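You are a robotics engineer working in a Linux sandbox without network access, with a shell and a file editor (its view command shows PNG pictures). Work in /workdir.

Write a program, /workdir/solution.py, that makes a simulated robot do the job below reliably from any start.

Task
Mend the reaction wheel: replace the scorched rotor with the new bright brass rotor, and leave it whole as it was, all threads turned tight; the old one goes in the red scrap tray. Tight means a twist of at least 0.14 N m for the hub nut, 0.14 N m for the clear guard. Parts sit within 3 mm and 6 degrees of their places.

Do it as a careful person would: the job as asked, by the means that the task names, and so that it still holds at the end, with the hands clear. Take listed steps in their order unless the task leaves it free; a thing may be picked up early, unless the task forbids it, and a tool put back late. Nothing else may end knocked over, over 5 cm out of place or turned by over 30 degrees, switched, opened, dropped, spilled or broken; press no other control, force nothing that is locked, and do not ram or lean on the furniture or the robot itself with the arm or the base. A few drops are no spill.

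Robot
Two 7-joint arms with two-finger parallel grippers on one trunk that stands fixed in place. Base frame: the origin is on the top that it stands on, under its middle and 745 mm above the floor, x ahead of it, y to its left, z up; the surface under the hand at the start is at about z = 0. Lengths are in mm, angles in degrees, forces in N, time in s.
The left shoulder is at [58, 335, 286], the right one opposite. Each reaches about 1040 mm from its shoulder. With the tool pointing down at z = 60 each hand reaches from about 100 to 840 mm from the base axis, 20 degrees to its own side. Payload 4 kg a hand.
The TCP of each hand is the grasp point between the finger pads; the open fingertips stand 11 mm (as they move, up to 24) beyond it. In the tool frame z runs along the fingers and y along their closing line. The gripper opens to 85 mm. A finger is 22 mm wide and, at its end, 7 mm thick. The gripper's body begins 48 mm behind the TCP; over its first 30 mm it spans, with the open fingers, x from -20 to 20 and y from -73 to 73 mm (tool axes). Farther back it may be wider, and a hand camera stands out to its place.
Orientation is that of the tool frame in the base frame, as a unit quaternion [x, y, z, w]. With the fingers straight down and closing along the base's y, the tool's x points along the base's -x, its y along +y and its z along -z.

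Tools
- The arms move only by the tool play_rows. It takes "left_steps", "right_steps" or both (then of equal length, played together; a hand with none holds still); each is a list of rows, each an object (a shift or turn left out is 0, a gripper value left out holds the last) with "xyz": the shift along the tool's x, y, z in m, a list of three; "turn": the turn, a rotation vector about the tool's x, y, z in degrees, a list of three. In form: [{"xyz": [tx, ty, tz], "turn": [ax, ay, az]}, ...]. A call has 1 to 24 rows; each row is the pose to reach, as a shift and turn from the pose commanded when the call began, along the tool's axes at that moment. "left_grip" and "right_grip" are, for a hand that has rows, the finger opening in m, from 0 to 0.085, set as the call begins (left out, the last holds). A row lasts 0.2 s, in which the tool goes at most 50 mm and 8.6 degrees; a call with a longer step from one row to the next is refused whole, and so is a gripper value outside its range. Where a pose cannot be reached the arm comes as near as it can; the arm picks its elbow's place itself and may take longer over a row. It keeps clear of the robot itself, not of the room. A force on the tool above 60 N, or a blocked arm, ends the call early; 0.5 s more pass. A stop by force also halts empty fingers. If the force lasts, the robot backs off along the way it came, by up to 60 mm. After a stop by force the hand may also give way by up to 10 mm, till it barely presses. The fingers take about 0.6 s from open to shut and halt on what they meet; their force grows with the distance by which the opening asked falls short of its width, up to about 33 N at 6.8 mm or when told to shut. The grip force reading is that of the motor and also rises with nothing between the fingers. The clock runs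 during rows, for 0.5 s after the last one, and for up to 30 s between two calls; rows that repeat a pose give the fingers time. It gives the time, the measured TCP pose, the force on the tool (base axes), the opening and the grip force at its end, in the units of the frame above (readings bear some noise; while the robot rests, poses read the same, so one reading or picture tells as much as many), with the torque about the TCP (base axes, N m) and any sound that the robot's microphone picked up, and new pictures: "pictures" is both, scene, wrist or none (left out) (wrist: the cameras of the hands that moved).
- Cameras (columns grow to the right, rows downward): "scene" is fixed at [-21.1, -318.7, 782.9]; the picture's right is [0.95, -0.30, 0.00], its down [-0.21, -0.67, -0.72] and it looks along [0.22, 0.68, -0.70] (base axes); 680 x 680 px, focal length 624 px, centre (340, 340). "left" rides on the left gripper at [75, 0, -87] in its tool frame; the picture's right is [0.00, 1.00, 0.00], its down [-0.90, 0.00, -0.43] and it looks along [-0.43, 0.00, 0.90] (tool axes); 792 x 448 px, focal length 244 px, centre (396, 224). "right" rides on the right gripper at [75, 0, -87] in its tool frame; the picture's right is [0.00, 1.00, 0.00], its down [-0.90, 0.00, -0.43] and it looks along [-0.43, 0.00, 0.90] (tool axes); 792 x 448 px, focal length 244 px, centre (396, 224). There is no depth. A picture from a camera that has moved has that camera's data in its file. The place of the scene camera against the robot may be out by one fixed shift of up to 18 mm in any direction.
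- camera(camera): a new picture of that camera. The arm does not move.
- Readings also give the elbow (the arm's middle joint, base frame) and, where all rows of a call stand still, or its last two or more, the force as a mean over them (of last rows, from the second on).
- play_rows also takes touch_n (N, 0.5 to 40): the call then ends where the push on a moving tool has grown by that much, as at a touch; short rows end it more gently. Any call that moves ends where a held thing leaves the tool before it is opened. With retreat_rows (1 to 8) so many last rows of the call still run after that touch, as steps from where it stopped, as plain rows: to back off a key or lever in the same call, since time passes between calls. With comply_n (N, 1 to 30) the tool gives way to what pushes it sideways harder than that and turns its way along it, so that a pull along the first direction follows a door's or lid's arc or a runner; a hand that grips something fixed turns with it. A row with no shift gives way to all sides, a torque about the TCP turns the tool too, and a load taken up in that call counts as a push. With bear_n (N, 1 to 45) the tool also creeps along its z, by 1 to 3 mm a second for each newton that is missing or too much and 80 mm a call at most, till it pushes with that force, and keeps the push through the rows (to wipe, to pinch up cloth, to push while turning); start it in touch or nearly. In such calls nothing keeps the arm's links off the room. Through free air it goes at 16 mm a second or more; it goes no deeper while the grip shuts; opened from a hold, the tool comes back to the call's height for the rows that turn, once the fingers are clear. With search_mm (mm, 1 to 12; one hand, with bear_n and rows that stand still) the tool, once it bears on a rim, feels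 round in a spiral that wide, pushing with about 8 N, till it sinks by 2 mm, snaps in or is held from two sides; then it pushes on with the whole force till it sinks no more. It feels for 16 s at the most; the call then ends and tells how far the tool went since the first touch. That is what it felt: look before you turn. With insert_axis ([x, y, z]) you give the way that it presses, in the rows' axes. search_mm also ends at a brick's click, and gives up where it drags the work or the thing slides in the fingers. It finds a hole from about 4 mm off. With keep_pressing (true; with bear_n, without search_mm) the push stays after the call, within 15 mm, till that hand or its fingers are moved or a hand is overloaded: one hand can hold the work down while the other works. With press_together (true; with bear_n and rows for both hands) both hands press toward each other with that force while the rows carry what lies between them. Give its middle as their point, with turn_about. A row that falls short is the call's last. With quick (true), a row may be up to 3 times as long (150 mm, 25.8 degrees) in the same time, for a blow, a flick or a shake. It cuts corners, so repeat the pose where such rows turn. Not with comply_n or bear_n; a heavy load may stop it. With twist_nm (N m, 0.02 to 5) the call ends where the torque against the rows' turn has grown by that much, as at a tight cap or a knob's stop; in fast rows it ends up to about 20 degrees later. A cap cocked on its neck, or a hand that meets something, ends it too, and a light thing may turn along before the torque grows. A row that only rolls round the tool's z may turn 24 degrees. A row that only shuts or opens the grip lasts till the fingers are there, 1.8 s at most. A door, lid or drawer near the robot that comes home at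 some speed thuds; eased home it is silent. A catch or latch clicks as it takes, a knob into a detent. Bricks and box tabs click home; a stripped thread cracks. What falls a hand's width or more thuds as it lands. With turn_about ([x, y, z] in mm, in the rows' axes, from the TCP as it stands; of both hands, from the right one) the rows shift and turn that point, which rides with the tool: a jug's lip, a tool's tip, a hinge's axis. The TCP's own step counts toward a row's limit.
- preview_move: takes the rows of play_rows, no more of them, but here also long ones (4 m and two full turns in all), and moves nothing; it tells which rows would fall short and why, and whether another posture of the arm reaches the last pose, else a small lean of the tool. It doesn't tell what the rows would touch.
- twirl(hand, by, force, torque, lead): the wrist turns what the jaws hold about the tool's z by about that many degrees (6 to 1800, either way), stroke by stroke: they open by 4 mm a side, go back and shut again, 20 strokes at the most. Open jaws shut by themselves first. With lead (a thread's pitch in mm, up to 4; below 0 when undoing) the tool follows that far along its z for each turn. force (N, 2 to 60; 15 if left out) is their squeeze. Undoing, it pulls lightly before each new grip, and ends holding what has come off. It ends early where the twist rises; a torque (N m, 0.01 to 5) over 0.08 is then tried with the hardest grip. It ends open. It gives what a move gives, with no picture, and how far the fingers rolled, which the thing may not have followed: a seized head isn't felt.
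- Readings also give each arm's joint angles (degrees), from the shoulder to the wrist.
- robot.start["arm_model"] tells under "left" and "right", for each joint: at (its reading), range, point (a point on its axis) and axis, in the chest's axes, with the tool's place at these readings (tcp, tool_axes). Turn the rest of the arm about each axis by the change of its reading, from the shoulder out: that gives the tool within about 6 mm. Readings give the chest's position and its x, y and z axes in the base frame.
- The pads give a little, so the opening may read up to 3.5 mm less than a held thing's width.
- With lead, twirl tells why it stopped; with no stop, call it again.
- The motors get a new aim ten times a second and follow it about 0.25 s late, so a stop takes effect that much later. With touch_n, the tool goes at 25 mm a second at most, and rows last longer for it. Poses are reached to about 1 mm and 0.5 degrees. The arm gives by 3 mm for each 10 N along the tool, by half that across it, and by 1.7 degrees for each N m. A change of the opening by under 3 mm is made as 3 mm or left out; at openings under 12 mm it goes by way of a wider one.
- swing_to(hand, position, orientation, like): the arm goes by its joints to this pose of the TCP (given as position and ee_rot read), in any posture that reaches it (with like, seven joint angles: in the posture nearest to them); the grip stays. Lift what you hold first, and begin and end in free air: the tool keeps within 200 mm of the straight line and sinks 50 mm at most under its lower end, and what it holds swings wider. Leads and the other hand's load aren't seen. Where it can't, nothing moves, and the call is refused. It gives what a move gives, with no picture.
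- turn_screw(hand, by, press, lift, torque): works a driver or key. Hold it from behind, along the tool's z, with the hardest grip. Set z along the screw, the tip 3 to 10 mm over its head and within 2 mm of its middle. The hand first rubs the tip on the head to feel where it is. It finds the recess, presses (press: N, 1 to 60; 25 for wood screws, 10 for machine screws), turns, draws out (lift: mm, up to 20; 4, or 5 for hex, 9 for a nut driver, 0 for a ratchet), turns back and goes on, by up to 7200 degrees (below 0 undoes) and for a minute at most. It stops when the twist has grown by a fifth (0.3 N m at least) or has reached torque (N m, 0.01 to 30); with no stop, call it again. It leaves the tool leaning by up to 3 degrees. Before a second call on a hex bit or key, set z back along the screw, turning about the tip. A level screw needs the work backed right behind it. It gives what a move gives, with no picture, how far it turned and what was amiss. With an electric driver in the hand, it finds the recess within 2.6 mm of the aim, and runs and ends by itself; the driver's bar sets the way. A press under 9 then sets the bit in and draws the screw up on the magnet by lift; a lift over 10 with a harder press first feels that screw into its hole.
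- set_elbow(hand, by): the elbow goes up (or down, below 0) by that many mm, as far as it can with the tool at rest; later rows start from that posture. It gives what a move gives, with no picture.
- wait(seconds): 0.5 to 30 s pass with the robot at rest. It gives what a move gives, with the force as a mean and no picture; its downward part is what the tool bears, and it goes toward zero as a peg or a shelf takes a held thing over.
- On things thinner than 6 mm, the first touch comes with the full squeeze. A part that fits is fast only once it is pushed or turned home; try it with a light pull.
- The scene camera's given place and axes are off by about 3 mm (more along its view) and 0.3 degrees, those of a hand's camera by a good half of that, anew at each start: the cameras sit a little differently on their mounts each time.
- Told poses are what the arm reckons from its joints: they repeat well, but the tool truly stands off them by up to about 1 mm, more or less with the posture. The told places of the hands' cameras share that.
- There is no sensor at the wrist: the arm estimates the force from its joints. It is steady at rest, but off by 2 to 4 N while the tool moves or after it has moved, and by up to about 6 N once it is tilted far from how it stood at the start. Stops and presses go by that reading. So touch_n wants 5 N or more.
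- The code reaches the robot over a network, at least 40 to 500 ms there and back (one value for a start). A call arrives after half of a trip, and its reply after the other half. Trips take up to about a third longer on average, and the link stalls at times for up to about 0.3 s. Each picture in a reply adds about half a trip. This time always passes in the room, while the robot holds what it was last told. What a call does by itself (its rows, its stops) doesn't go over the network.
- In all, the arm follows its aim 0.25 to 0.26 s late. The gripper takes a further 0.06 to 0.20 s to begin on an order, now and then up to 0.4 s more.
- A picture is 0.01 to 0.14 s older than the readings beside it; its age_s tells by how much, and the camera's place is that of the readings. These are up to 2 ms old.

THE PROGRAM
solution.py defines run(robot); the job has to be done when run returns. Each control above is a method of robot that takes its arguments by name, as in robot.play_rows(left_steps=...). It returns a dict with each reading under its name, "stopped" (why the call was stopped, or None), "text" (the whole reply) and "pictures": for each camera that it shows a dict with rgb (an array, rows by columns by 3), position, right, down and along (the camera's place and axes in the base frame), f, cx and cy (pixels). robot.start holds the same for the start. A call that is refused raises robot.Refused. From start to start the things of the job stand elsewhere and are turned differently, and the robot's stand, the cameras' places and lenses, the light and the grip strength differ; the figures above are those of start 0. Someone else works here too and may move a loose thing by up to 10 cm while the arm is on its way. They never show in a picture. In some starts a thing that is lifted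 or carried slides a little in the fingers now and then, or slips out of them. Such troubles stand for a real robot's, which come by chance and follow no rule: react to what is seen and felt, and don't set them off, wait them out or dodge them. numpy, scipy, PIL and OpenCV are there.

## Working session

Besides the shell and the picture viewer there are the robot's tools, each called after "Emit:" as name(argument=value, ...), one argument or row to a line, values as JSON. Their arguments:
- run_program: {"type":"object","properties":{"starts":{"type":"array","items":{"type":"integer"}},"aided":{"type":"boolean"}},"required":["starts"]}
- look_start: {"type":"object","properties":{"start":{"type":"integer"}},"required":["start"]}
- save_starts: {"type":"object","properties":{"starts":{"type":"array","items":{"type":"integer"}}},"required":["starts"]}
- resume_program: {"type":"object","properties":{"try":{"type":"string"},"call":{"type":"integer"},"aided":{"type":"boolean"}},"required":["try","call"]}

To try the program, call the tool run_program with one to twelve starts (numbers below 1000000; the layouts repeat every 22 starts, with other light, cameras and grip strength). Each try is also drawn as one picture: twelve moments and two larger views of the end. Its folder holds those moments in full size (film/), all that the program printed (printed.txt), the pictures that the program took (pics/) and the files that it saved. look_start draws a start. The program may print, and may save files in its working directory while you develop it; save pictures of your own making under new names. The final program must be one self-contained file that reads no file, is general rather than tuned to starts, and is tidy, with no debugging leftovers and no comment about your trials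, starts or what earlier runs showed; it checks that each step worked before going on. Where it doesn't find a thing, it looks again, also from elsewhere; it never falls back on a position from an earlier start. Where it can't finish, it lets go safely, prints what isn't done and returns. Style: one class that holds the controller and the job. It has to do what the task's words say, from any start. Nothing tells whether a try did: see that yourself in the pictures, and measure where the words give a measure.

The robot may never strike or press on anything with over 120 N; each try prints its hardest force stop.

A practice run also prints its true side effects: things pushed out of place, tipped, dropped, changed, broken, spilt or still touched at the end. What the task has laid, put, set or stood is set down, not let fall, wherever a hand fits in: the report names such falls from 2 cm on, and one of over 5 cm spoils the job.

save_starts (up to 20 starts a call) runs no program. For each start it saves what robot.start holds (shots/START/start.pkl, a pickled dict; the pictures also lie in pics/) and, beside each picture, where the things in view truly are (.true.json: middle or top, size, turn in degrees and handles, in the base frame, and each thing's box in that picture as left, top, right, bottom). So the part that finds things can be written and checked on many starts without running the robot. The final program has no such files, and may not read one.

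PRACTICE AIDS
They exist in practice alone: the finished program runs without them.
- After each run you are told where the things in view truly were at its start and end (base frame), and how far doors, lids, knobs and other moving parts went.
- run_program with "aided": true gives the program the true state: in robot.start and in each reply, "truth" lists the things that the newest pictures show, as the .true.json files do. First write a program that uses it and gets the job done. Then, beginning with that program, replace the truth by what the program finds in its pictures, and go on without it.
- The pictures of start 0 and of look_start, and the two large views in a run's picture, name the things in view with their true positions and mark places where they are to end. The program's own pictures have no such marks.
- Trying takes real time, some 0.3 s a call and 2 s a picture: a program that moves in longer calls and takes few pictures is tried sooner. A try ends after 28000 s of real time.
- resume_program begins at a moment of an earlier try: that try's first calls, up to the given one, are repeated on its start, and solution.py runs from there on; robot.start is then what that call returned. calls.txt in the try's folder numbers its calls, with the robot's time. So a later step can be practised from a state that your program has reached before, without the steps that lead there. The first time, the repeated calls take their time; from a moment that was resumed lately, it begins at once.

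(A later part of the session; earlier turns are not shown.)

```bash
cd /workdir; for s in 156 157 164; do echo "=== $s"; tail -25 runs/035_start$s/log.txt | cut -c1-220; done; cat dev/probe10.py; wc -l dev/p_*.py
```

```text
=== 156
[1841r t=903.5]    play 10  l p=[ 196.3 -246.1   51.5] h=-77 F=[-1.  -2.9  2.9] Tz=-0.05 w=20.5 el=[153   9 540]  
[1841r t=903.5] < hover True
[1843r t=903.5] snap 48 wheel [52.0, -179.0, 34.0] y93.0 | brass rotor [170.0, -223.0, 8.0] y-48.0 | disc [196.0, -245.0, 31.0] y-144.0 | nut [117.0, -61.0, 6.0] y31.0 | guard [182.0, 65.0, 43.0] y-104.0 | scorched rotor
[1843r t=903.5] > vacant . [ 213.5 -318.4    0. ] 26
[1843r t=903.5] < vacant .
[1843r t=903.5] > set_down [ 213.5 -318.4    0. ] -76.69 0
[1851r t=906.6]    play 6  l p=[ 213.3 -318.1   52. ] h=-77 F=[ 0.1 -1.3  2.2] Tz=-0.07 w=20.5 el=[160 -30 477]  
[1853r t=907.5]    play 1  l p=[ 212.7 -318.7   48.5] h=-77 F=[1.5 0.1 0. ] Tz=-0.08 w=19.5 el=[158 -31 476]  
[1854r t=908.0]    DROP l p=[ 213.1 -318.7   48.6] h=-77 F=[ 1.4 -0.5 -0.1] Tz=-0.09 w=0.0 el=[159 -32 476] ]
right_elbow: [51.9, -324.2, 706.9]
left joints allow a turn about the tool's z of: [80.0, -190.0]
chest position: [0.1, 0.1, 285.8]
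chest axes: [[1.0, 0.0, 0.0], [0.0, 1.0, 0.0], [0.0, 0.0, 1.0]]
stopped in row 1 (left hand): the held thing left the tool; the commanded pose is now the measured one
[1854r t=908.0] ## EXC step > 5), **options)
  File "solution.py", line 1755, in play
    return super().play(places, turns, **k)
           ~~~~~~~~~~~~^^^^^^^^^^^^^^^^^^^^
  File "solution.py", line 1711, in play
    try: stop = super().play(places, turns, **k)
                ~~~~~~~~~~~~^^^^^^^^^^^^^^^^^^^^
  File "solution.py", line 198, in play
    raise Dropped(name)
<run_path>.Dropped: the disc left the fingers

=== 157
[617r t=290.0] > let_go nut
[621r t=291.9]    play 2 {'opening': 37} r p=[248.7 318.9  84.8] h=42 F=[ 0.3 -0.6  0.5] Tz=0.06 w=36.8 el=[241  10 454]  
[621r t=291.9] < let_go -0.01
[621r t=291.9]   rise {'nut': 38, 'guard': 1080}
[623r t=293.2]    play 3  r p=[248.8 318.3  84.5] h=4 F=[-0.2 -0.3 -0.8] Tz=0.05 w=36.8 el=[228  11 465]  
[627r t=294.6]    play 2 {'opening': 0} r p=[249.2 318.2  84.7] h=4 F=[-0.9  0.  -0.6] Tz=0.0 w=24.0 el=[228  11 465]  
[627r t=294.6] > roll nut 150.0 0
[640r t=299.3]    play 16  r p=[267.4 309.9 105.1] h=94 F=[ -0.6   1.7 -11.9] Tz=-0.01 w=24.0 el=[311   0 352] stopped in row 10 (right hand): the arm was blocked (upper arm on something outside); the commanded pose is n
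[640r t=299.3] < roll stopped in row 10 (right hand): the arm was blocked (upper arm on something outside); the commanded pose is now the measured one
[640r t=299.3] > let_go nut
[643r t=300.8]    play 2 {'opening': 37} r p=[267.4 310.  106. ] h=94 F=[ 0.6  0.4 -1.1] Tz=0.02 w=36.5 el=[310   0 353]  ['the right upper arm leant on something, up to 18 N', 'hardest press of base, trunk or arm so far
[643r t=300.8] < let_go -0.03
[643r t=300.8]   rise {'nut': 128, 'guard': 1080}
[645r t=302.1] elbow [ 54  81 -95] [ 54  78 -86] r p=[267.2 310.2 105.6] h=94 F=[-0.4  0.1 -0.1] Tz=0.09 w=36.8 el=[308  -3 377] 
[645r t=302.1] ## EXC ^^^^^^^^^^^^^^^^^
  File "solution.py", line 184, in play
    self.now = self.robot.play_rows(**order)
               ~~~~~~~~~~~~~~~~~~~~^^^^^^^^^
           ~~~~~~~~~~~~^^
Refused: row 2 steps farther than a row can; nothing moved

=== 164
[633r t=300.2]    play 2 {'opening': 0} r p=[   2.8 -584.6  111.7] h=-173 F=[ 0.2  0.5 -1.5] Tz=0.24 w=33.6 el=[ 130 -458  680]  
[633r t=300.2] > comes_along
[636r t=301.1]    play 2  r p=[   3.1 -585.1  114.7] h=-173 F=[ 0.1 -0.8 -4.1] Tz=-0.08 w=33.6 el=[ 129 -455  681]  
[638r t=302.1]    play 2  r p=[   3.2 -584.8  117.9] h=-173 F=[ 0.  -0.8 -5.3] Tz=-0.16 w=33.6 el=[ 129 -452  682]  
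[638r t=302.1] < comes_along True
[645r t=305.2]    play 13  r p=[   2.7 -584.7  174.7] h=-173 F=[ 0.3 -1.1 -5.2] Tz=-0.12 w=33.6 el=[ 101 -379  702]  
[645r t=305.2] ## RESULT guard True ['41', "fingers didn't g"] true [2.0, -584.0, 60.0] tilt 0 r=1 162s
[645r t=305.2] > park
[645r t=305.2] > hover [ 117.5 -740.9    0. ] ([ 117.4 -740.3   94.7],-82,0) (24, 50, 90)
[656r t=310.4]    DROP r p=[  28.7 -752.7  118.8] h=-115 F=[-0.3  0.1 -1.8] Tz=0.02 w=0.0 el=[ 129 -545  640] ht_elbow: [129.9, -545.1, 640.9]
right joints allow a turn about the tool's z of: [220.0, -260.0]
chest position: [-0.2, 0.1, 285.9]
chest axes: [[1.0, 0.0, 0.0], [0.0, 1.0, 0.0], [0.0, 0.0, 1.0]]
stopped in row 1 (right hand): the held thing left the tool; the commanded pose is now the measured one
[656r t=310.4] ## EXC 5), opening=opening)
  File "solution.py", line 1755, in play
    return super().play(places, turns, **k)
           ~~~~~~~~~~~~^^^^^^^^^^^^^^^^^^^^
  File "solution.py", line 1711, in play
    try: stop = super().play(places, turns, **k)
                ~~~~~~~~~~~~^^^^^^^^^^^^^^^^^^^^
  File "solution.py", line 198, in play
    raise Dropped(name)
<run_path>.Dropped: the guard left the fingers


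class Late(Exception): pass
class P10(Dbg):
    until = 1e9
    def say(self, *a): self.log('##', *a)
    def play(self, places, turns, **k):
        if self.now['time'] > self.until and not self.held: self.until = 1e9; raise Late()
        return super().play(places, turns, **k)
    def tell(self, name):
        t = self.T.get(name)
        return f"true {t['centre']} tilt {t.get('tilt')} r={np.linalg.norm(np.array(t['centre'][:2]) - self.wheel[:2]):.0f}" if t else 'unseen'
    def snap(self):
        r = self.robot.camera; box = []
        v = super().snap(); return v
    def right(self, name, middle, axis):
        self.say('RIGHT', name, middle.round().astype(int), f'tilt {np.degrees(np.arccos(axis[2])):.0f}', self.tell(name))
        self.ev.append(f"{np.degrees(np.arccos(axis[2])):.0f}")
        return super().right(name, middle, axis)
    def inject(self, name, rng):
        spots = self.free_spots(name, [(self.hand, 0)])
        foot, pose = spots[rng.integers(min(len(spots), 4))]
        ends = self.polar(self.hand, self.pose[self.hand]), self.polar(self.hand, self.raised(OVER_TABLE, pose))
        places, turns = self.timed(self.best_ways(self.plain_ways(*ends))[0], 24)
        out = np.linalg.norm(places[:, :2] - self.wheel[:2], axis=1)
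        k = max(1, int(np.argmax(out > (rng.uniform(20, 55) if name == 'guard' else rng.uniform(8, 40)))))
        self.play(places[:k], turns[:k]); self.held = None
        self.play(places[k:k + 3], turns[k:k + 3], opening=85); self.resync()
        self.loose[name] = np.r_[self.pose[self.hand].at[:2], 0]; self.T.pop(name, None)
        self.say('INJECT', name, f'r={out[k]:.0f}')
        return Dropped(name)
    def trial(self, name, rng):
        self.ev, t0 = [], self.now['time']; self.until = t0 + 300
        trouble, ok = self.inject(name, rng), False
        try:
            for _ in range(14):
                try:
                    if trouble: self.recover(trouble)
                    elif self.lost: self.seek(name)
                    elif name in self.stack: self.take_off(name); ok = True; break
                    elif self.fetch(name, self.main):
                        if name == 'nut': self.start_thread(name); self.unmounted(name); self.lift_off(name)
                        ok = True; break
                    trouble = None
                except (Trouble, self.robot.Refused) as e:
                    trouble = e; self.say('trouble', e); self.ev.append(str(e).replace('the ', '')[:16])
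                    if sum(not e.isdigit() for e in self.ev) > 4: break
        except Late: self.ev.append('late')
        self.until = 1e9
        t = self.T.get(name); tilt = t and t.get('tilt')
        self.say('RESULT', name, ok, self.ev, self.tell(name), f"{self.now['time'] - t0:.0f}s")
        self.sum.append(f"{name[0]}{'+' if ok else '-'}{len(self.ev)}")
        if not ok:
            self.lost, self.lost_axis = None, UP
            if self.held: self.park()
            self.resync(); self.shift(self.raised(max(150 - self.pose[self.hand].at[2], 0)))
            self.loose.pop(name, None)
            if t: self.loose[name] = np.r_[t['centre'][:2], 0]
        return ok
def run(robot):
    d = P10(robot); d.sum = []; rng = np.random.default_rng(SEED + int(abs(robot.start['left_position'][0]) * 10))
    try:
        d.survey(); d.plan_work()
        for name, most, last in PLAN:
            if not d.planned: d.plan_work()
            try: d.take_off(name)
            except Dropped: d.sum.append('realdrop'); break
            for k in range(most):
                if k: d.sight_wheel(d.wheel_pose(name, OVER_SHAFT - PARTS[name].seat, 0).at[2], np.mean(d.span))
                if not d.trial(name, rng) or d.now['time'] > last: break
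            if d.held: d.park()
    except Exception: d.say('EXC', traceback.format_exc()[-400:]); d.sum.append('EXC')
    print(*d.sum)
SEED = 0
PLAN = (('guard', 2, 260), ('nut', 3, 650), ('disc', 3, 850))
  149 dev/p_0head.py
  476 dev/p_1motion.py
  325 dev/p_2vision.py
  237 dev/p_3look.py
  386 dev/p_4skills.py
  113 dev/p_5job.py
 1686 total
```

```bash
cd /workdir/dev; cat p_0head.py p_1motion.py
```

```text
"""Mend the reaction wheel: swap the scorched rotor for the brass one and close the wheel up again.

Lengths are in mm and angles in degrees, in the robot's base frame.
"""
import itertools
from collections import namedtuple

import cv2
import numpy as np
from scipy.optimize import least_squares
from scipy.spatial.transform import Rotation

# width: where it is gripped; tip: height of the fingertips over its foot; seat: its foot on the wheel;
# pitch and thread: pitch and length of its thread, if it has one.
Part = namedtuple("Part", "radius height width tip seat pitch thread")
PARTS = {
    "guard": Part(45, 86, 34, 71.5, 12, 1.5, 4.5),
    "nut": Part(12, 12, 23, 1.5, 59, 1.25, 7.5),
    "disc": Part(18, 13, 22, 4.0, 46, 0, 0),
    "scorched rotor": Part(28, 16, 56, 1.8, 30, 0, 0),
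    "brass rotor": Part(28, 16, 56, 1.8, 30, 0, 0),
}
OLD, NEW = "scorched rotor", "brass rotor"
PLATE_TOP, SHAFT_TOP, TRAY_FLOOR = 12, 68, 4
SCREW_RADIUS, SCREW_TOP = 70.71, 13.4
# Points of an eighth of the wheel and the table around it, and how much less blue than the plate they are.
WHEEL_EIGHTH = ((56, 42, 12, 0), (44, 42, 12, 0), (54, 30, 12, 0), (54, 14, 12, 0), (50, 50, SCREW_TOP, 1),
                (72, 45, 6, 1), (72, 15, 6, 1), (34, 14, 22, 1), (21, 9, 46, 1.5))

# The leaflet is a board that leans back; its drawings are given across and up its face, from the middle of its
# foot (the wheel from above) and from there (the other dark ones, with their radius).
LEAFLET_HALF, LEAFLET_LEAN, LEAFLET_RISE, LEAFLET_FOOT = 210, 29.5, 266, 195
LEAFLET_EYE = 126, 68
LEAFLET_MARKS = (-152, 50, 14), (-278, 31, 9), (-77, 144, 14), (24, 146, 13)

# Mixes of the logarithms of red, green and blue.
TINTS = {"light": (0.33, 0.33, 0.33), "dark": (-0.1, -0.4, -0.5), "black": (-1, 0, 0),
         "red": (1, -0.8, -0.2), "not red": (-1, 0.8, 0.2), "yellow": (0.2, 0.8, -1)}
# A round thing as it looks: its tint at one radius differs from that at another; the heights of its foot and top.
Blob = namedtuple("Blob", "tint inside outside foot top")
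TRAY = Blob("red", 40, 96, 0, 30)
BLOBS = {
    "guard": Blob("light", 43.5, 50, 3, 6),
    "nut": Blob("red", 8, 16, 0, 12),
    "disc": Blob("black", 7.5, 15.5, 3, 11),
    "scorched rotor": Blob("dark", 22, 34, 0, 16),
    "brass rotor": Blob("yellow", 22, 34, 0, 16),
}
# The round outlines that each part shows from above: their radius, and their lower and upper edge.
RIMS = {"guard": ((17.2, 70, 86), (44.3, 0, 66)), "nut": ((11.8, 0, 12),), "disc": ((11, 3, 13), (18, 0, 3)),
        "scorched rotor": ((28, 0, 16),), "brass rotor": ((28, 0, 16),)}
# The round pieces by which a part is known from any side: their radius, wall, and ends from the part's middle; which
# end of the part shows them, and how well they show from abeam.
Piece = namedtuple("Piece", "tint radius wall low high end abeam")
BORES = {name: [Piece("black", 4, 4, end * part.height / 2, end * part.height / 2, end, 0) for end in (1, -1)]
         for name, part in PARTS.items()}
PIECES = {
    "guard": [Piece("light", 44.5, 2, -43, -29, 0, 1), Piece("black", 17, 17, 27, 43, 1, 1)],
    "nut": [Piece("red", 11.8, 8, -6, 6, 0, 1), *BORES["nut"]],
    "disc": [Piece("black", 11, 7, -3.5, 6.5, 1, 0.3), Piece("black", 18, 14, -6.5, -3.5, -1, 0.3), *BORES["disc"]],
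    "scorched rotor": [Piece("dark", 28, 24, -8, 8, 0, 1), *BORES[OLD]],
    "brass rotor": [Piece("yellow", 28, 24, -8, 8, 0, 1), *BORES[NEW]],
}

UP = np.array([0, 0, 1.0])
HANDS = ("left", "right")
UPPER_ARM, FOREARM, HAND = 420.8, 314.4, 309.5
NEAREST, FARTHEST, WRIST_BEND = 256, 726, 118
CAMERA_OFFSET = 75
ROLLS = range(-150, 151, 10)
# How far the tool may lean over the table, camera down and camera up; a part that is tilted less than SLIGHT rights itself.
LEAST_LEAN, MOST_LEAN, SLIGHT = -45, 70, 25
# How much wider than a part the fingers open, and than one that lies askew.
SPARE, WIDE = 14, 28
# Heights: of a resting hand, of an empty hand over the closed wheel, of a part's foot over the shaft and the table.
HIGH, OVER_WHEEL, OVER_SHAFT, OVER_TABLE = 400, 135, 80, 24
TABLE_MIDDLE, TABLE_REACH = (100, 0), 680
# The twist (N m) that a tight thread must hold, the twist that ends a stroke, and how far the hand presses meanwhile.
TIGHT, TWIST_LIMIT, PRESS = 0.18, 0.38, 3
# The turn by which the hand strains a thread that has come home, to feel its twist; the pads give more on a small part.
STRAIN = {"nut": 8, "guard": 4}
# A load (N) that is more than a part weighs and less than the wheel does.
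HEAVY = 5.5
# The outline of a finger and half the palm in the hand's own picture, from its centre, in focal lengths.
OPEN_FINGER = np.array([(32, 11), (48, 11), (66, 32), (82, 35), (118, 47), (146, 95), (0, 95), (0, 63), (40, 63), (45, 53),
                        (32, 32)]) / 100
SHUT_FINGER = np.array([(-2, 4), (10, 4), (17, 22), (37, 27), (72, 48), (142, 95), (0, 95), (0, 63), (0, 63), (0, 53),
                        (-2, 32)]) / 100

# A pose: the TCP, the heading of the hand's camera side, and the lean of the tool about its closing line.
Pose = namedtuple("Pose", "at heading lean")
View = namedtuple("View", "hand position axes f centre logs")


class Trouble(Exception):
    """A step did not work out."""


class Dropped(Trouble):
    """The held part left the fingers."""

    def __init__(self, name):
        super().__init__(f"the {name} left the fingers")
        self.name = name


def wrap(angle, period=360):
    return (angle + period / 2) % period - period / 2


def unit(angle):
    return np.stack([np.cos(np.radians(angle)), np.sin(np.radians(angle))], -1)


def bearing(vector):
    vector = np.asarray(vector)
    return np.degrees(np.arctan2(vector[..., 1], vector[..., 0]))


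def local(points, place):
    """The x and y of points in the frame of a place (x, y, turn)."""
    shift = points[..., :2] - place[:2]
    return shift @ unit(place[2]), shift @ unit(place[2] + 90)


class Mender:
    """The controller of both arms, the vision and the job."""

    def __init__(self, robot):
        self.robot = robot
        self.now = robot.start
        chest = np.array(self.now["chest position"], float)
        self.shoulder = {hand: chest + [*self.now["arm_model"][hand]["point"][0][:2], 0] for hand in HANDS}
        self.aim = {hand: self.measured(hand) for hand in HANDS}
        self.pose = {hand: Pose(at, float(bearing(turn.apply([1, 0, 0]))), 0) for hand, (at, turn) in self.aim.items()}
        self.mount = {hand: np.zeros(6) for hand in HANDS}
        self.far, self.near = sorted(HANDS, key=lambda hand: abs(self.pose[hand].at[1]))
        self.hand = self.main = self.span = None
        self.planned = False
        self.held, self.offset, self.upright_lean, self.idle_force = None, 0, 0, 0
        self.wheel = self.tray = self.leaflet = None
        self.stack = ["scorched rotor", "disc", "nut", "guard"]
        self.rise = {"nut": 0.0, "guard": 0.0}
        self.tight = set()
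        self.loose, self.lost, self.lost_axis = {}, None, UP
        self.first_views = self.table = self.relay = None
        self.barred, self.shunned = [], np.zeros(len(ROLLS))
        self.chance = np.random.default_rng(0)

    # ---------------------------------------------------------------- readings and rows

    def reading(self, name):
        return self.now[f"{self.hand}_{name}"]

    def measured(self, hand):
        return np.array(self.now[f"{hand}_position"], float), Rotation.from_quat(self.now[f"{hand}_ee_rot"])

    def rows(self, places, turns):
        """The rows that lead from the commanded pose through these tool poses."""
        at, turn = self.aim[self.hand]
        shifts = turn.inv().apply(places - at) / 1000
        rolls = (turn.inv() * turns).as_rotvec(degrees=True)
        return [{"xyz": shift.tolist(), "turn": roll.tolist()} for shift, roll in zip(shifts, rolls)]

    def play(self, places, turns, opening=None, free=True, **limits):
        """Play tool poses, one a row, and keep track of the commanded pose. Returns why it stopped, or None."""
        hand, first = self.hand, 0
        at, turn = self.aim[hand]
        swing = (turn.inv() * turns[0]).as_rotvec(degrees=True)
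        extra = int(max(np.linalg.norm(places[0] - at) / 49, np.hypot(*swing[:2]) / 3, abs(swing[2]) / 20))
        if extra:
            shares = np.arange(1, extra + 2)[:-1, None] / (extra + 1)
            places = np.r_[at + shares * (places[0] - at), places]
            turns = Rotation.concatenate([turn * Rotation.from_rotvec(shares * swing, degrees=True), turns])
        while first < len(places):
            count = int(np.ceil((len(places) - first) / np.ceil((len(places) - first) / 24)))
            swept = np.degrees((self.aim[hand][1].inv() * turns[first:first + count]).magnitude())
            count = max(1, int(np.argmax(np.append(swept, 180) > 170)))
            last = first + count - 1
            order = {f"{hand}_steps": self.rows(places[first:last + 1], turns[first:last + 1]), **limits}
            if opening is not None:
                order[f"{hand}_grip"] = opening / 1000
            length = np.linalg.norm(places[last] - self.aim[hand][0])
            self.now = self.robot.play_rows(**order)
            at, turn = self.measured(hand)
            stop = self.now["stopped"] or ("out of reach" if "out of reach" in self.now["text"] else None)
            if stop:
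                self.aim[hand] = at, turn
            else:
                gain = min(0.3 + length / 400, 0.9) if free else 0
                error = (turns[last].inv() * turn).as_rotvec()
                self.aim[hand] = (places[last] + gain * (at - places[last]),
                                  turns[last] * Rotation.from_rotvec(error * min(gain, 0.4)))
            if self.held and self.reading("gripper_width") < PARTS[self.held].width - 6:
                name, self.held = self.held, None
                self.loose[name] = np.r_[at[:2], 0]
                self.resync()
                raise Dropped(name)
            if stop:
                self.resync()
                return stop
            first = last + 1
        return None

    def resync(self):
        """Take the measured place and heading as the hand's pose, after a move that ended early."""
        (at, turn), (_, heading, lean) = self.measured(self.hand), self.pose[self.hand]
        self.pose[self.hand] = Pose(at, heading + wrap(bearing(turn.apply([0, 1, 0])) + 90 - heading), lean)

    def grip(self, opening):
        """Set the opening with the hand at rest, and return the width that is read."""
        at, turn = self.aim[self.hand]
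        self.play(np.array([at, at]), Rotation.concatenate([turn, turn]), opening=opening, free=False)
        return self.reading("gripper_width")

    # ---------------------------------------------------------------- the arm's shape and the room

    @staticmethod
    def fingertip(opening):
        """How far the fingertips stand beyond the TCP."""
        return np.interp(opening, [0, 28, 42, 56, 70, 85], [24.2, 23.8, 22.3, 19.8, 16, 11])

    def polar(self, hand, pose):
        """A pose as bearing and distance from the arm's foot, height, roll of the wrist, and lean."""
        shift = pose.at[:2] - self.shoulder[hand][:2]
        azimuth = bearing(shift)
        return np.array([azimuth, np.hypot(*shift), pose.at[2], wrap(pose.heading - azimuth), pose.lean])

    def tool_poses(self, hand, polar):
        """Tool places and turns for polar poses, and the tilt that was added to bring the wrist in reach."""
        azimuth, radius, height, roll, lean = np.atleast_2d(polar).T
        places = np.c_[self.shoulder[hand][:2] + radius[:, None] * unit(azimuth), height]
        upright = Rotation.from_euler("ZXY", np.c_[azimuth + roll, np.full_like(roll, 180), lean], degrees=True)
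        across = np.c_[unit(azimuth + 90), np.zeros_like(roll)]
        tilt = np.zeros_like(roll)
        for _ in range(8):
            turns = Rotation.from_rotvec(across * tilt[:, None], degrees=True) * upright
            span = np.linalg.norm(places - HAND * turns.apply([0, 0, 1]) - self.shoulder[hand], axis=1)
            tilt = np.clip(tilt + (np.clip(span, NEAREST, FARTHEST) - span) / 5.4, -35, 35)
        return places, turns, tilt

    def elbows(self, hand, wrists):
        """Where the elbow stands, at its highest, for these wrist places."""
        line = wrists - self.shoulder[hand]
        span = np.linalg.norm(line, axis=1, keepdims=True)
        line = line / span
        up = [0, 0, 1] - line * line[:, 2:]
        along = (span ** 2 + UPPER_ARM ** 2 - FOREARM ** 2) / (2 * span)
        rise = np.sqrt(np.maximum(UPPER_ARM ** 2 - along ** 2, 0))
        return self.shoulder[hand] + along * line + rise * up / np.linalg.norm(up, axis=1, keepdims=True)

    def hand_balls(self, opening):
        """Balls (x, y, z, radius) in the tool frame that cover the hand."""
        tip, half = self.fingertip(opening), opening / 2
        balls = [(0, 0, -75, 34), (0, 0, -105, 40), (-40, 0, -100, 24), (84, 0, -97, 23), (55, 0, -112, 14)]
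        balls += [(0, 0, z, 41) for z in (-140, -180, -220, -260)] + [(0, 0, -HAND, 54)]
        for side in (-1, 1):
            balls += [(0, side * (half - 1), tip - 11, 11), (0, side * (half + 2), tip - 28, 13),
                      (0, side * (half + 10), tip - 60, 21), (0, side * (44 + half / 5), -90, 21),
                      (58, side * 24, -145, 26)]
        return np.array(balls, float)

    def around_load(self, radius, rises):
        """Rings of points about the held part's axis, so far over its foot, in the tool frame."""
        back, _, down = self.grasp_pose(self.held, np.zeros(3), 0, self.upright_lean).at
        rings = [(*radius * unit(angle) - [back, 0], down - rise) for angle in range(0, 360, 24) for rise in rises]
        return Rotation.from_euler("y", -self.upright_lean, degrees=True).apply(rings)

    def rest_pose(self, hand):
        """Where an idle hand waits: drawn in, or turned outward if its arm stands among the work."""
        if hand != self.near:
            return self.lookout(hand)
        side = np.sign(self.shoulder[hand][1])
        return Pose(np.array([self.shoulder[hand][0], self.shoulder[hand][1] + 310 * side, HIGH]), 90 * side, 0)

    def lookout(self, hand):
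        """The pose from which a hand's camera sees the table around the arm's foot."""
        return Pose(np.array([230, 250 * np.sign(self.shoulder[hand][1]), HIGH]), 0, 0)

    @staticmethod
    def outside(*overshoots):
        """The distance to a solid, from how far a point lies beyond each of its pairs of faces."""
        overshoots = np.array(np.broadcast_arrays(*overshoots))
        return np.linalg.norm(np.maximum(overshoots, 0), axis=0) + np.minimum(overshoots.max(0), 0)

    @staticmethod
    def off_line(points, one, other):
        line = np.subtract(other, one)
        share = np.clip((points - one) @ line / (line @ line), 0, 1)
        return np.linalg.norm(points - one - share[..., None] * line, axis=-1)
< truncated lines 291-365 >
...0))]]
        points = places[:, None] + np.einsum("nij,kj->nki", turns.as_matrix(), balls[:, :3])
        shoulder = self.shoulder[hand]
        own = self.off_line(points, shoulder * [1, 1, 0], shoulder) - 60
        gaps = np.min([self.off_robot(hand, points), self.off_things(points, skip), own], axis=0) - balls[:, 3]
        wrists = places - HAND * turns.apply([0, 0, 1])
        elbows = self.elbows(hand, wrists)
        share = np.linspace(0, 0.8, 5)[:, None]
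        links = np.concatenate([elbows[:, None] + share * (end - elbows)[:, None] for end in (wrists, shoulder)], 1)
        link_gaps = np.minimum(self.off_robot(hand, links), self.off_things(links)) - 48
        bends = np.sum((wrists - elbows) * (places - wrists), axis=1) / (FOREARM * HAND)
        allowed, steep = bends > np.cos(np.radians(WRIST_BEND)), abs(polar[:, 4]) > 46
        if steep.any():
            allowed &= ~steep | self.in_front(wrists) & (np.linalg.norm((wrists - shoulder)[:, :2], axis=1) > NEAREST)
        return np.where(allowed, np.minimum(gaps.min(1), link_gaps.min(1)), -50), tilt

    # ---------------------------------------------------------------- moves

    def timed(self, way, step, roll_step=8.0, ease=True):
        """Tool poses along a polar way, one a row, of at most step mm each and gentle at both ends."""
        fine = self.filled(way, 240)
        places, turns, _ = self.tool_poses(self.hand, fine)
        cost = np.maximum(np.linalg.norm(np.diff(places, axis=0), axis=1) / step,
                          np.degrees((turns[:-1].inv() * turns[1:]).magnitude()) / roll_step)
        clock = np.r_[0, np.cumsum(cost + 1e-9)]
        ramp = [0.3, 0.65] if ease and clock[-1] > 2.5 else []
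        beats = np.array(ramp + [1] * max(1, int(np.ceil(clock[-1] - 2 * sum(ramp)))) + ramp[::-1])
        times = np.cumsum(beats) / beats.sum() * clock[-1]
        return self.tool_poses(self.hand, np.array([np.interp(times, clock, column) for column in fine.T]).T)[:2]

    def reachable(self, way):
        """Whether the robot itself finds this polar way in reach."""
        places, turns = self.timed(way, 60, 25, ease=False)
        keep = np.unique(np.linspace(0, len(places) - 1, min(len(places), 24)).round().astype(int))
        at, turn = self.aim[self.hand]
        swept = np.degrees((turn.inv() * turns[keep]).magnitude())
        keep = keep[:max(1, int(np.argmax(np.append(swept, 180) > 170)))]
        try:
            reply = self.robot.preview_move(**{f"{self.hand}_steps": self.rows(places[keep], turns[keep])})
        except self.robot.Refused:
            return True
        return "fall short" not in reply["text"]

    @staticmethod
    def filled(way, count):
        """About so many polar poses along a way."""
        return np.concatenate([np.linspace(one, other, max(count // (len(way) - 1), 3)) for one, other in zip(way, way[1:])])

    def bare(self, places):
        """How far the bare table reaches around these places."""
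        cells, room = self.table
        index = np.round((places - cells[0, 0, :2]) / (cells[1, 1, :2] - cells[0, 0, :2])).astype(int)
        return room[tuple(np.moveaxis(np.clip(index, 0, len(room) - 1), -1, 0))]

    def carrying_height(self):
        return self.grasp_pose(self.held, np.array([0, 0, OVER_TABLE]), 0, self.pose[self.hand].lean).at[2]

    def hugging(self, way):
        """A polar way, brought down to where the held part rides just clear of the table and of what stands on it."""
        fine, rises = self.filled(way, 48), np.r_[0:80:8, 96, 130, 180, 240]
        stacked = np.tile(fine, (len(rises), 1, 1))
        stacked[..., 2] = self.carrying_height() + rises[:, None]
        gaps, _ = self.clearance(self.hand, stacked.reshape(-1, 5), PARTS[self.held].width, self.held)
        places = self.tool_poses(self.hand, fine)[0][:, :2]
        costs = rises[:, None] + 2 * np.clip(11 - gaps.reshape(len(rises), -1), 0, None) ** 2
        costs[rises < 16] += 40 * (self.bare(places) < 3)
        along = np.r_[0, np.cumsum(np.linalg.norm(np.diff(places, axis=0), axis=1))]
        fine[:, 2] = (stacked[costs.argmin(0), 0, 2] - 1.5 * abs(along[:, None] - along)).max(1)
        return [way[0], *fine, way[-1]]

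    def plain_ways(self, start, end):
        """Polar ways that go straight, or up, across and down, with or without a bend inward or outward."""
        floor = max(start[2], end[2])
        ways = [[start, end]] + ([self.hugging([start, end])] if self.held else [])
        for top in [floor] + [z for z in (floor + 40, floor + 90, 310, HIGH) if z > floor + 20]:
            rise, fall = (np.r_[pose[:2], top, pose[3:]] for pose in (start, end))
            ways.append([start, rise, fall, end])
            for bulge, (first, second) in itertools.product((0, -90, 90, -200), ((0.25, 0.75), (0.02, 0.5), (0.5, 0.98))):
                out, back = rise + first * (fall - rise), rise + second * (fall - rise)
                out[3], back[3] = rise[3], fall[3]
                for via in (out, back):
                    via[1] = np.clip(via[1] + bulge, 200, 700)
                ways.append([start, rise, out, back, fall, end])
                if self.held and top == floor:
                    ways.append(self.hugging([start, out, back, end]))
        return ways

    def detours(self, start, end):
        """Polar ways through two poses that are drawn at random."""
        def clear(ones, others):
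            return self.own_clearance(np.linspace(ones, others, 14).reshape(-1, 5))[0].reshape(14, -1).min(0) > 3

        low, high, up = np.minimum(start, end), np.maximum(start, end), np.array([0, 0, 30, 0, 0])
        vias = self.chance.uniform([low[0] - 25, 190, low[2], low[3] - 30, low[4]],
                                   [high[0] + 25, 720, HIGH, high[3] + 30, high[4]], (400, 5))
        vias = vias[abs(vias[:, 3]) < 165]
        outs, backs = vias[clear(start + up, vias)], vias[clear(end + up, vias)]
        if not len(outs) or not len(backs):
            return []
        outs, backs = self.chance.choice(outs, 500), self.chance.choice(backs, 500)
        ways = [[start, start + up, outs[k], backs[k], end + up, end] for k in np.flatnonzero(clear(outs, backs))]
        ways = sorted(ways, key=lambda way: np.linalg.norm(np.diff(way, axis=0) * [7, 1, 1, 0.6, 0], axis=1).sum())[:20]
        return ways + [self.hugging(way) for way in ways if self.held]

    def own_clearance(self, polar):
        return self.clearance(self.hand, polar, max(self.reading("gripper_width"), 20), self.held)

    def best_ways(self, ways):
        """Those of the ways that keep clear of everything, the best first.

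        A part is carried low and over the table, so that it doesn't fall far if it leaves the fingers.
        """
        ranked = []
        for way in ways:
            fine = self.filled(way, 120)
            gaps, tilt = self.own_clearance(fine)
            if gaps.min() < min(3, gaps[0] - 1, gaps[-1] - 1) or abs(tilt).max() > 30:
                continue
            places = self.tool_poses(self.hand, fine)[0]
            steps = np.linalg.norm(np.diff(places, axis=0), axis=1) + 0.6 * abs(np.diff(fine[:, 3]))
            costs = 1 + np.clip(25 - gaps, 0, 25) ** 2 / 40 + abs(tilt) / 15
            if self.held:
                costs += np.clip(fine[:, 2] - self.carrying_height(), 0, None) / 4 + 20 * (self.bare(places[:, :2]) < 0)
            ranked.append((steps @ costs[1:], len(ranked), way))
        return [way for _, _, way in sorted(ranked)[:5]]

    def travel(self, goal, then=None, opening=None):
        """Go to a pose by a clear way, from which the pose "then" must be in reach too. Returns whether it did."""
        onward = [] if then is None else [self.polar(self.hand, then)]
        for _ in range(2):
            ends = self.polar(self.hand, self.pose[self.hand]), self.polar(self.hand, goal)
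            ways = (way for find in (self.plain_ways, self.detours) for way in self.best_ways(find(*ends)))
            way = next((way for way in ways if self.reachable(way + onward)), None)
            if way is None:
                break
            stop = self.play(*self.timed(way, 24 if self.held else 45), opening=opening)
            if stop is None:
                self.pose[self.hand] = goal
                self.mind_elbow()
                return True
            if stop != "out of reach":
                raise Trouble("the arm met something on its way")
        return False

    def shift(self, goal, step=20, roll_step=8.0, **options):
        """Go straight to a pose near by. Returns why the move stopped, or None."""
        way = [self.polar(self.hand, self.pose[self.hand]), self.polar(self.hand, goal)]
        stop = self.play(*self.timed(way, step, roll_step, ease=step > 5), **options)
        if stop is None:
            self.pose[self.hand] = goal
        return stop

    def settle(self, goal, step=20, **options):
        """Go straight to a pose near by, and try again till the hand stands within half a millimetre of it."""
        for _ in range(3):
            stop = self.shift(goal, step, **options)
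            if stop or np.linalg.norm((self.measured(self.hand)[0] - goal.at) * [1, 1, 0.5]) < 0.6:
                return

    def raised(self, by, pose=None):
        pose = pose or self.pose[self.hand]
        return pose._replace(at=pose.at + [0, 0, by])

    def use(self, hand):
        """Make this the working hand; the other one goes to rest first."""
        if self.hand not in (None, hand):
            self.rest()
        self.hand = hand

    def rest(self):
        goal = self.rest_pose(self.hand)
        if np.linalg.norm(self.pose[self.hand].at - goal.at) > 5 and not self.travel(goal):
            raise Trouble(f"the {self.hand} hand has no clear way to its rest")

    def upright(self):
        """The elbow's place and the joint angles with which the arm would stand in an upright plane."""
        hand = self.hand
        at, turn = self.aim[hand]
        azimuth, _, _, roll, _ = self.polar(hand, self.pose[hand])
        wrist = at - HAND * turn.apply([0, 0, 1])
        elbow = self.elbows(hand, wrist[None])[0]
        upper, fore, tool = (bearing([link[2], link[:2] @ unit(azimuth)]) % 360
                             for link in (elbow - self.shoulder[hand], wrist - elbow, at - wrist))
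        sense = np.sign(self.robot.start["arm_model"][hand]["axis"][0][2])
        return elbow, np.array([sense * azimuth, wrap(upper), 0, wrap(fore - upper), 0, wrap(tool - fore), sense * roll])

    def square_up(self):
        """Swing the arm by its joints into its upright plane; the hand has to be high in free air."""
        at, turn = self.aim[self.hand]
        try:
            self.now = self.robot.swing_to(hand=self.hand, position=at.tolist(), orientation=turn.as_quat().tolist(),
                                           like=self.upright()[1].tolist())
        except self.robot.Refused:
            return
        self.aim[self.hand] = self.measured(self.hand)

    def mind_elbow(self):
        """Bring the elbow back to its highest, from which it drifts as the hand swings and rolls.

        An upper arm that has gone over backward can't be righted that way; the hand is taken up for it.
        """
        pose, joints = self.pose[self.hand], self.reading("joint angles")
        high = self.raised(HIGH - pose.at[2])
        elbow, angles = self.upright()
        drift = elbow - self.reading("elbow")
        if pose.at[2] > HIGH - 5:
            if abs(joints[2]) > 25:
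                self.square_up()
        elif joints[1] * angles[1] > 0:
            if drift[2] > 25:
                self.now = self.robot.set_elbow(hand=self.hand, by=float(drift[2]))
        elif (np.linalg.norm(drift) > 150 and not self.held
              and self.best_ways([[self.polar(self.hand, pose), self.polar(self.hand, high)]])):
            if self.shift(high, 45) is None:
                self.square_up()
            self.shift(pose, 45)

    # ---------------------------------------------------------------- where and how to take a part

    def grasp_pose(self, name, foot, heading, lean=0):
        """The pose in which the hand holds a part whose foot is at this place."""
        part = PARTS[name]
        sine, cosine = np.sin(np.radians(lean)), np.cos(np.radians(lean))
        back = self.fingertip(part.width)
        ahead = (back - 6) * sine + (self.offset if name == self.held else 0)
        return Pose(np.array([*foot[:2] - ahead * unit(heading),
                              foot[2] + part.tip + 11 * abs(sine) + back * cosine]), heading, lean)

    def wheel_pose(self, name, rise, heading):
        """The pose in which the hand holds a part on the wheel's axis, so far over its seat."""
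        return self.grasp_pose(name, np.array([*self.wheel[:2], PARTS[name].seat + rise]), heading)

    def grasps(self, hand, name, foot, leans=(0, 10, -10, 20, -20, 30, -30), spare=SPARE):
        """The clear ways for a hand to hold a part at this place, as (cost, pose), the best first."""
        azimuth = bearing(foot[:2] - self.shoulder[hand][:2])
        poses = [self.grasp_pose(name, foot, azimuth + roll, lean) for lean in leans for roll in ROLLS]
        low = np.array([self.polar(hand, pose) for pose in poses])
        found = [self.clearance(hand, low + [0, 0, rise, 0, 0], PARTS[name].width + spare, skip=(name,))
                 for rise in (0, 30, 60)]
        gaps, tilt = np.min([gap for gap, _ in found], axis=0), found[0][1]
        costs = np.clip(20 - gaps, 0, 20) + abs(low[:, 4]) + abs(low[:, 3]) / 30 + np.resize(self.shunned, len(poses))
        return [(costs[k], poses[k]) for k in np.argsort(costs) if gaps[k] > 2 and abs(tilt[k]) < 0.2]

    def shun(self, pose):
        """Make grasps like one that didn't work out less welcome."""
        self.shunned += 12 * (abs(np.array(ROLLS) - self.polar(self.hand, pose)[3]) < 35)

    def stroke_ranges(self, hand):
        """The ranges of headings through which a hand can turn over the wheel, as (worth, low, high), the best first."""
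        rolls = np.arange(-140, 141, 10)
        azimuth = bearing(self.wheel[:2] - self.shoulder[hand][:2])
        gaps = np.full(len(rolls), 999.0)
        for name, rise in (("guard", 0), ("guard", 10), ("nut", 0), ("disc", 0)):
            polar = [self.polar(hand, self.wheel_pose(name, rise, azimuth + roll)) for roll in rolls]
            gap, tilt = self.clearance(hand, np.array(polar), PARTS[name].width + SPARE, skip=("wheel",))
            gaps = np.minimum(gaps, np.where(abs(tilt) < 0.2, gap, -1))
        worths = 2 * np.minimum(gaps, 25) - 2 * np.interp(rolls, ROLLS, self.shunned)
        return sorted(((size * 10 + worths[k:k + size + 1].min() - abs(rolls[k] + size * 5) / 4,
                        azimuth + rolls[k], azimuth + rolls[k + size])
                       for size in (15, 12, 9, 6) for k in range(len(rolls) - size) if gaps[k:k + size + 1].min() > 4),
                      reverse=True)
```

```bash
cd /workdir/dev; cat p_3look.py p_5job.py
```

```text
    # ---------------------------------------------------------------- looking around

    def overview(self):
        """Views of the whole table from both hands' cameras."""
        views = []
        for hand in (self.far, self.near):
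            self.use(hand)
            if hand == self.near and self.wheel is None:
                views.append(self.snap())
            if self.travel(self.lookout(hand), opening=85):
                views.append(self.snap())
        self.rest()
        return views + [self.snap()]

    def survey(self):
        """Look over the table and find the things of the job."""
        for hand in (self.near, self.far):
            self.hand = hand
            self.shift(self.raised(HIGH - self.pose[hand].at[2]), 40)
        views = self.overview()
        others = self.other_lookouts()
        while not self.recognise(views, sure=bool(others)) and others:
            for hand, pose in others[:2]:
                self.use(hand)
                if self.travel(pose):
                    views.append(self.snap())
            others = others[2:]
        for name, place in (("wheel", self.wheel), ("tray", self.tray), (NEW, self.loose.get(NEW))):
            if place is None:
                raise Trouble(f"the {name} is nowhere to be seen")
        self.first_views, self.table = views, self.table_map(views)

    def other_lookouts(self):
        """More poses from which to look over the table, as (hand, pose)."""
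        side = np.sign(self.shoulder[self.near][1])
        return [(hand, Pose(np.array([x, y * side, HIGH]), heading * side, 0))
                for hand, x, y, heading in ((self.near, 270, 545, 45), (self.near, 330, 60, 0),
                                            (self.far, 330, -60, 0), (self.far, 230, -250, 50))]

    def recognise(self, views, sure):
        """Take from views of the whole table what they show. Returns whether that is everything."""
        least = 0.4 if sure else 0.15
        score, place = self.blobs(views, BLOBS[NEW], TABLE_MIDDLE, TABLE_REACH)[0]
        self.loose = {NEW: np.r_[place, 0]} if score > least + 0.2 else {}
        score, place = self.find_wheel(views, TABLE_MIDDLE, TABLE_REACH)
        self.wheel = place if score > least else None
        score, place = self.find_tray(views, TABLE_MIDDLE, TABLE_REACH)
        self.tray = place if score > least else None
        if self.wheel is None:
            return False
        score, place = self.find_leaflet(views, self.wheel, 560)
        self.leaflet = place if score > 0.3 else None
        return bool(self.loose) and self.tray is not None and self.leaflet is not None

    def hovers(self, hand, point, pose, rises):
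        """Clear poses that bring the camera over a point, so far higher than this pose; those most like it first."""
        choices = np.array(list(itertools.product(rises, (0, 45, -45, 90, -90), (1, 1.4, 0.5, 0.5 if self.held else 0))))
        goals = [Pose(np.array([*point[:2] - back * CAMERA_OFFSET * unit(pose.heading + turn), pose.at[2] + rise]),
                      pose.heading + turn, pose.lean if self.held or not turn else 0) for rise, turn, back in choices]
        polar = np.array([self.polar(hand, goal) for goal in goals])
        gaps, tilt = self.clearance(hand, polar, PARTS[self.held].width if self.held else 85, self.held)
        costs = abs(choices - [0, 0, 1]) @ [1 if self.held else 0.4, 0.4, 50] + 3 * np.clip(14 - gaps, 0, None) + 2 * abs(tilt)
        if self.held:
            costs += 100 * (self.bare(np.array([goal.at[:2] for goal in goals])) < 0)
        return [goals[k] for k in np.argsort(costs) if gaps[k] > 3 and abs(tilt[k]) < 16 and abs(polar[k, 3]) < 160][:6]

    def hover(self, point, pose, rises=(60, 100, 160)):
        """Bring the camera over a point. Returns whether there was a way."""
        return any(self.travel(goal, opening=None if self.held else 85) for goal in self.hovers(self.hand, point, pose, rises))

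    def take_stand(self):
        """Choose the hand and its headings for the work on the wheel, and go over it. Returns whether a hand can."""
        ranges = {hand: self.stroke_ranges(hand) for hand in HANDS}
        for hand in sorted((hand for hand in HANDS if ranges[hand]), key=lambda hand: -ranges[hand][0][0]):
            self.use(hand)
            for _, low, high in ranges[hand][:30]:
                above = Pose(np.array([*self.wheel[:2], OVER_WHEEL]), (low + high) / 2, 0)
                if self.travel(above, opening=85) and all(
                        self.reachable([self.polar(hand, pose) for pose in (above, above._replace(heading=end),
                                                                            self.wheel_pose("disc", 0, end))])
                        for end in (low - 10, high + 10)):
                    self.main, self.span = hand, (low, high)
                    return True
        return False

    def measure_wheel(self):
        """Measure the wheel from three sides, and with it how the hand's camera sits on its mount; None if it fails."""
        views = []
        for heading in (np.mean(self.span), self.span[1], self.span[0]):
            self.shift(self.pose[self.hand]._replace(heading=heading))
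            views.append(self.snap())
        places = (self.spot_wheel(view, self.wheel) for view in views)
        return self.fit_wheel(views, next((place for place in places if place is not None), self.wheel), calibrate=True)

    def plan_work(self):
        """Find out from near by where the wheel stands, and which hand works on it."""
        for _ in range(4):
            place = self.measure_wheel() if self.take_stand() else None
            if place is None:
                self.wheel = self.find_wheel(self.overview(), TABLE_MIDDLE, TABLE_REACH)[1]
                continue
            self.planned = np.linalg.norm(place[:2] - self.wheel[:2]) < 15
            self.wheel = place
            if self.planned:
                self.plan_relay()
                return
        raise Trouble("the wheel can't be made out from near by")

    def see_wheel(self):
        """Measure the wheel anew from where the hand is. Returns whether its screws were seen."""
        view = self.snap()
        place = self.fit_wheel([view], self.wheel)
        if place is None:
            place = self.fit_wheel([view], self.spot_wheel(view, self.wheel))
        if place is not None:
            self.wheel = place
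        return place is not None

    def sight_wheel(self, height, heading):
        """Go over the wheel and measure it. If it was moved, the work on it has to be planned anew."""
        self.use(self.main)
        old = self.wheel
        if not self.travel(Pose(np.array([*old[:2], height]), heading, 0), opening=None if self.held else 85):
            self.planned = False
            raise Trouble("there is no clear way to the wheel")
        if not self.see_wheel() or np.linalg.norm(self.wheel[:2] - old[:2]) > 15:
            self.planned = False
            raise Trouble("the wheel isn't where it was")

    def refresh(self, view):
        """Take from a view how the tray and the wheel stand now, if it shows them: a falling part may push them."""
        score, place = self.find_tray([view], self.tray, 60)
        if score > 0.3:
            self.tray = place
        place = self.fit_wheel([view], self.spot_wheel(view, self.wheel))
        if place is not None:
            self.wheel = place

    def see_part(self, view, name, middle, heights):
        """The foot of a part that stands at one of these heights, or None; the disc must show its bright ring."""
        (tint, inside, outside, low, high), fits = BLOBS[name], []
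        for height in heights:
            blob = Blob("not red" if height == TRAY_FLOOR else tint, inside, outside, low + height, high + height)
            feet = [np.r_[xy, height] for score, xy in self.blobs([view], blob, middle, 140, 3)
                    if score > 0.08 and self.support(name, xy) == height]
            fits += [self.outline(view, rim, foot) + (blob,) for foot in feet for rim in RIMS[name]
                     if self.off_things(foot + [0, 0, 8], (name, "tray", "wheel")) > -5]
        for foot, share, blob in sorted(fits, key=lambda fit: -fit[1]):
            if share > 0.6 and (name != "disc" or self.blobs([view], blob._replace(top=blob.foot), foot, 0)[0][0] > 0.09):
                return foot
        return None

    def sight_part(self, name, pose):
        """Look at a loose part from close above. Returns whether it lies where it was thought to."""
        old = self.loose[name]
        foot = self.see_part(self.snap(), name, old, [old[2]]) if self.hover(old, pose) else None
        if foot is None:
            self.seek(name)
        else:
            self.loose[name] = foot
        return name in self.loose and np.linalg.norm(self.loose[name] - old) < 12

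    def look_down(self, point, turn):
        """A view of a point from high above, with either hand turned so far from its arm's direction, or None.

        A turned hand looks a little from the side.
        """
        for hand in sorted(HANDS, key=lambda hand: hand != self.hand):
            pose = Pose(np.array([*point[:2], 0]), bearing(point[:2] - self.shoulder[hand][:2]) + turn, 0)
            under = point[:2] + abs(turn) * unit(pose.heading)
            if self.hovers(hand, under, pose, (150, 220)):
                self.use(hand)
                if self.hover(under, pose, (150, 220)):
                    return self.snap()
        return None

    def guesses(self, name):
        """Places at which a lost part may be: where it was last, then wherever the table shows its like or a change."""
        last = self.loose[name]
        yield last
        views = self.overview()
        upright = [xy for _, xy in self.blobs(views, BLOBS[name], last, 420, count=12) if self.room_for(name, np.r_[xy, 5])]
        for pair in itertools.zip_longest(self.changes(views, name), upright[:3]):
            yield from (place for place in pair if place is not None)

    def search(self, name, guess, again=True):
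        """Look for a lost part around a place, from three sides. Returns whether it is there; one askew is righted."""
        views, off_axis = [], np.linalg.norm(guess[:2] - self.wheel[:2])
        for turn in (0, 70, -70):
            view = self.look_down(guess, turn)
            if view:
                views.append(view)
                self.refresh(view)
                foot = self.see_part(view, name, guess, (0, TRAY_FLOOR))
                if foot is not None:
                    self.loose[name], self.lost = foot, None
                    return True
            if not turn and off_axis < 10 and self.feel_on_shaft(name):
                return True
        score, middle, axis = self.find_lie(views, name, guess)
        score /= 0.25 if name == "guard" else 0.38
        if score < 1 or np.linalg.norm(middle[:2] - self.wheel[:2]) < 18:
            if 10 <= off_axis < 45 and self.feel_on_shaft(name):
                return True
        if score > 1 and np.linalg.norm(middle[:2] - guess[:2]) < 80:
            self.right(name, middle, axis)
            return True
        return again and score > 0.8 and self.search(name, middle, again=False)

    def seek(self, name):
        """Find a part that isn't where it was, till it is seen to stand free or is felt on the shaft."""
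        self.lost = name
        for _ in range(5):
            if not any(self.search(name, guess) for guess in self.guesses(name)):
                raise Trouble(f"the {name} is nowhere to be seen")
            if not self.lost:
                self.lost_axis = UP
                return
        raise Trouble(f"the {name} can't be righted")

    def sight_tray(self, pose):
        """Look at the tray from above. Returns False if it has been moved.

        If the hand's load is in the way of the look, the tray's floor is found by touch.
        """
        old, score = self.tray, 0
        if self.hover(old, pose, (40, 70) if self.held else (100, 150, 220)):
            score, place = self.find_tray([self.snap()], old, 130)
        if score < 0.08:
            if self.held:
                return True
            score, place = self.find_tray(self.overview(), old, 400)
            if score < 0.12:
                raise Trouble("the tray is nowhere to be seen")
        self.tray = place
        return np.linalg.norm(place[:2] - old[:2]) < 12 and abs(wrap(place[2] - old[2], 180)) < 8

    # ---------------------------------------------------------------- the job

    def scrapped(self):
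        return OLD in self.loose and self.loose[OLD][2] == TRAY_FLOOR

    def scrap(self):
        """Lay the old rotor in the middle of the tray."""
        for _ in range(5):
            foot = np.array([*self.tray[:2], TRAY_FLOOR])
            options = [(cost + 8 * ((hand, pose.lean) != (self.hand, self.pose[self.hand].lean)), hand, pose)
                       for hand in HANDS for cost, pose in self.grasps(hand, OLD, foot, spare=8)]
            if not options:
                raise Trouble("no hand can get into the tray")
            _, hand, pose = min(options, key=lambda option: option[0])
            if self.held and (hand, pose.lean) != (self.hand, self.pose[self.hand].lean):
                self.park((hand, pose.lean))
            if not self.held and not self.fetch(OLD, hand, pose.lean):
                return
            if self.sight_tray(pose) and self.set_down(np.array([*self.tray[:2], TRAY_FLOOR]), pose.heading, pose.lean, 36, 8):
                self.sight_tray(pose)
                self.sight_part(OLD, pose)
                return
        raise Trouble(f"the {OLD} can't be laid in the tray")

    def left_to_do(self):
        """What isn't done yet, in the order of the work."""
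        items = [] if self.scrapped() else [f"the {OLD} isn't in the tray"]
        for name in (NEW, "disc", "nut", "guard"):
            if name not in self.stack or OLD in self.stack:
                items.append(f"the {name} isn't mounted")
            elif PARTS[name].thread and name not in self.tight:
                items.append(f"the {name} isn't tight")
        return items

    def step(self):
        """Do the next step that the wheel's state calls for."""
        top = self.stack[-1] if self.stack else None
        if self.table is None:
            self.survey()
        elif self.lost:
            self.seek(self.lost)
        elif not self.planned:
            self.plan_work()
        elif top == OLD:
            self.take_off(top)
            self.scrap()
        elif OLD in self.stack:
            self.take_off(top)
            self.park()
        elif not self.scrapped():
            self.scrap()
        elif top in self.rise and top not in self.tight:
            self.take_mounted(top, self.span[1])
            self.tighten(top)
        else:
            self.mount_next()

    def mount_next(self):
        """Fetch the part that comes next on the wheel, and fit it."""
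        name = (NEW, "disc", "nut", "guard")[len(self.stack)]
        if not self.fetch(name, self.main):
            return
        if PARTS[name].thread:
            self.start_thread(name)
            self.tighten(name)
        else:
            self.slide_on(name)

    def recover(self, trouble):
        """Get the hand free and clear after a step that went wrong."""
        name, at = self.held, self.pose[self.hand].at
        if isinstance(trouble, Dropped):
            self.lost = trouble.name
            self.shift(self.raised(40))
        elif name:
            if np.linalg.norm(at[:2] - self.wheel[:2]) < 20:
                self.lift_off(name)
            self.park()
        else:
            self.shift(self.raised(max(OVER_WHEEL - at[2], 0)), 10)

    def leave(self):
        """Let a part that is still held down onto whatever is under it, and take the hand away."""
        name, pose = self.held, self.pose[self.hand]
        if name:
            self.held = None
            self.lower(self.raised(self.grasp_pose(name, np.zeros(3), 0, pose.lean).at[2] - 5 - pose.at[2]))
            self.draw_back(name)
        try:
            self.rest()
        except (Trouble, self.robot.Refused) as trouble:
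            print("Setback:", trouble)

    def mend(self):
        """Work till nothing is left to do, or the setbacks are too many."""
        trouble, setbacks = None, 0
        while (trouble or self.left_to_do()) and setbacks < 14:
            try:
                if trouble:
                    self.recover(trouble)
                else:
                    self.step()
                trouble = None
            except (Trouble, self.robot.Refused) as setback:
                print("Setback:", setback)
                trouble, setbacks = setback, setbacks + 1
        self.leave()
        print("Not done: " + "; ".join(self.left_to_do()) if self.left_to_do() else "The wheel is mended.")


def run(robot):
    Mender(robot).mend()
```

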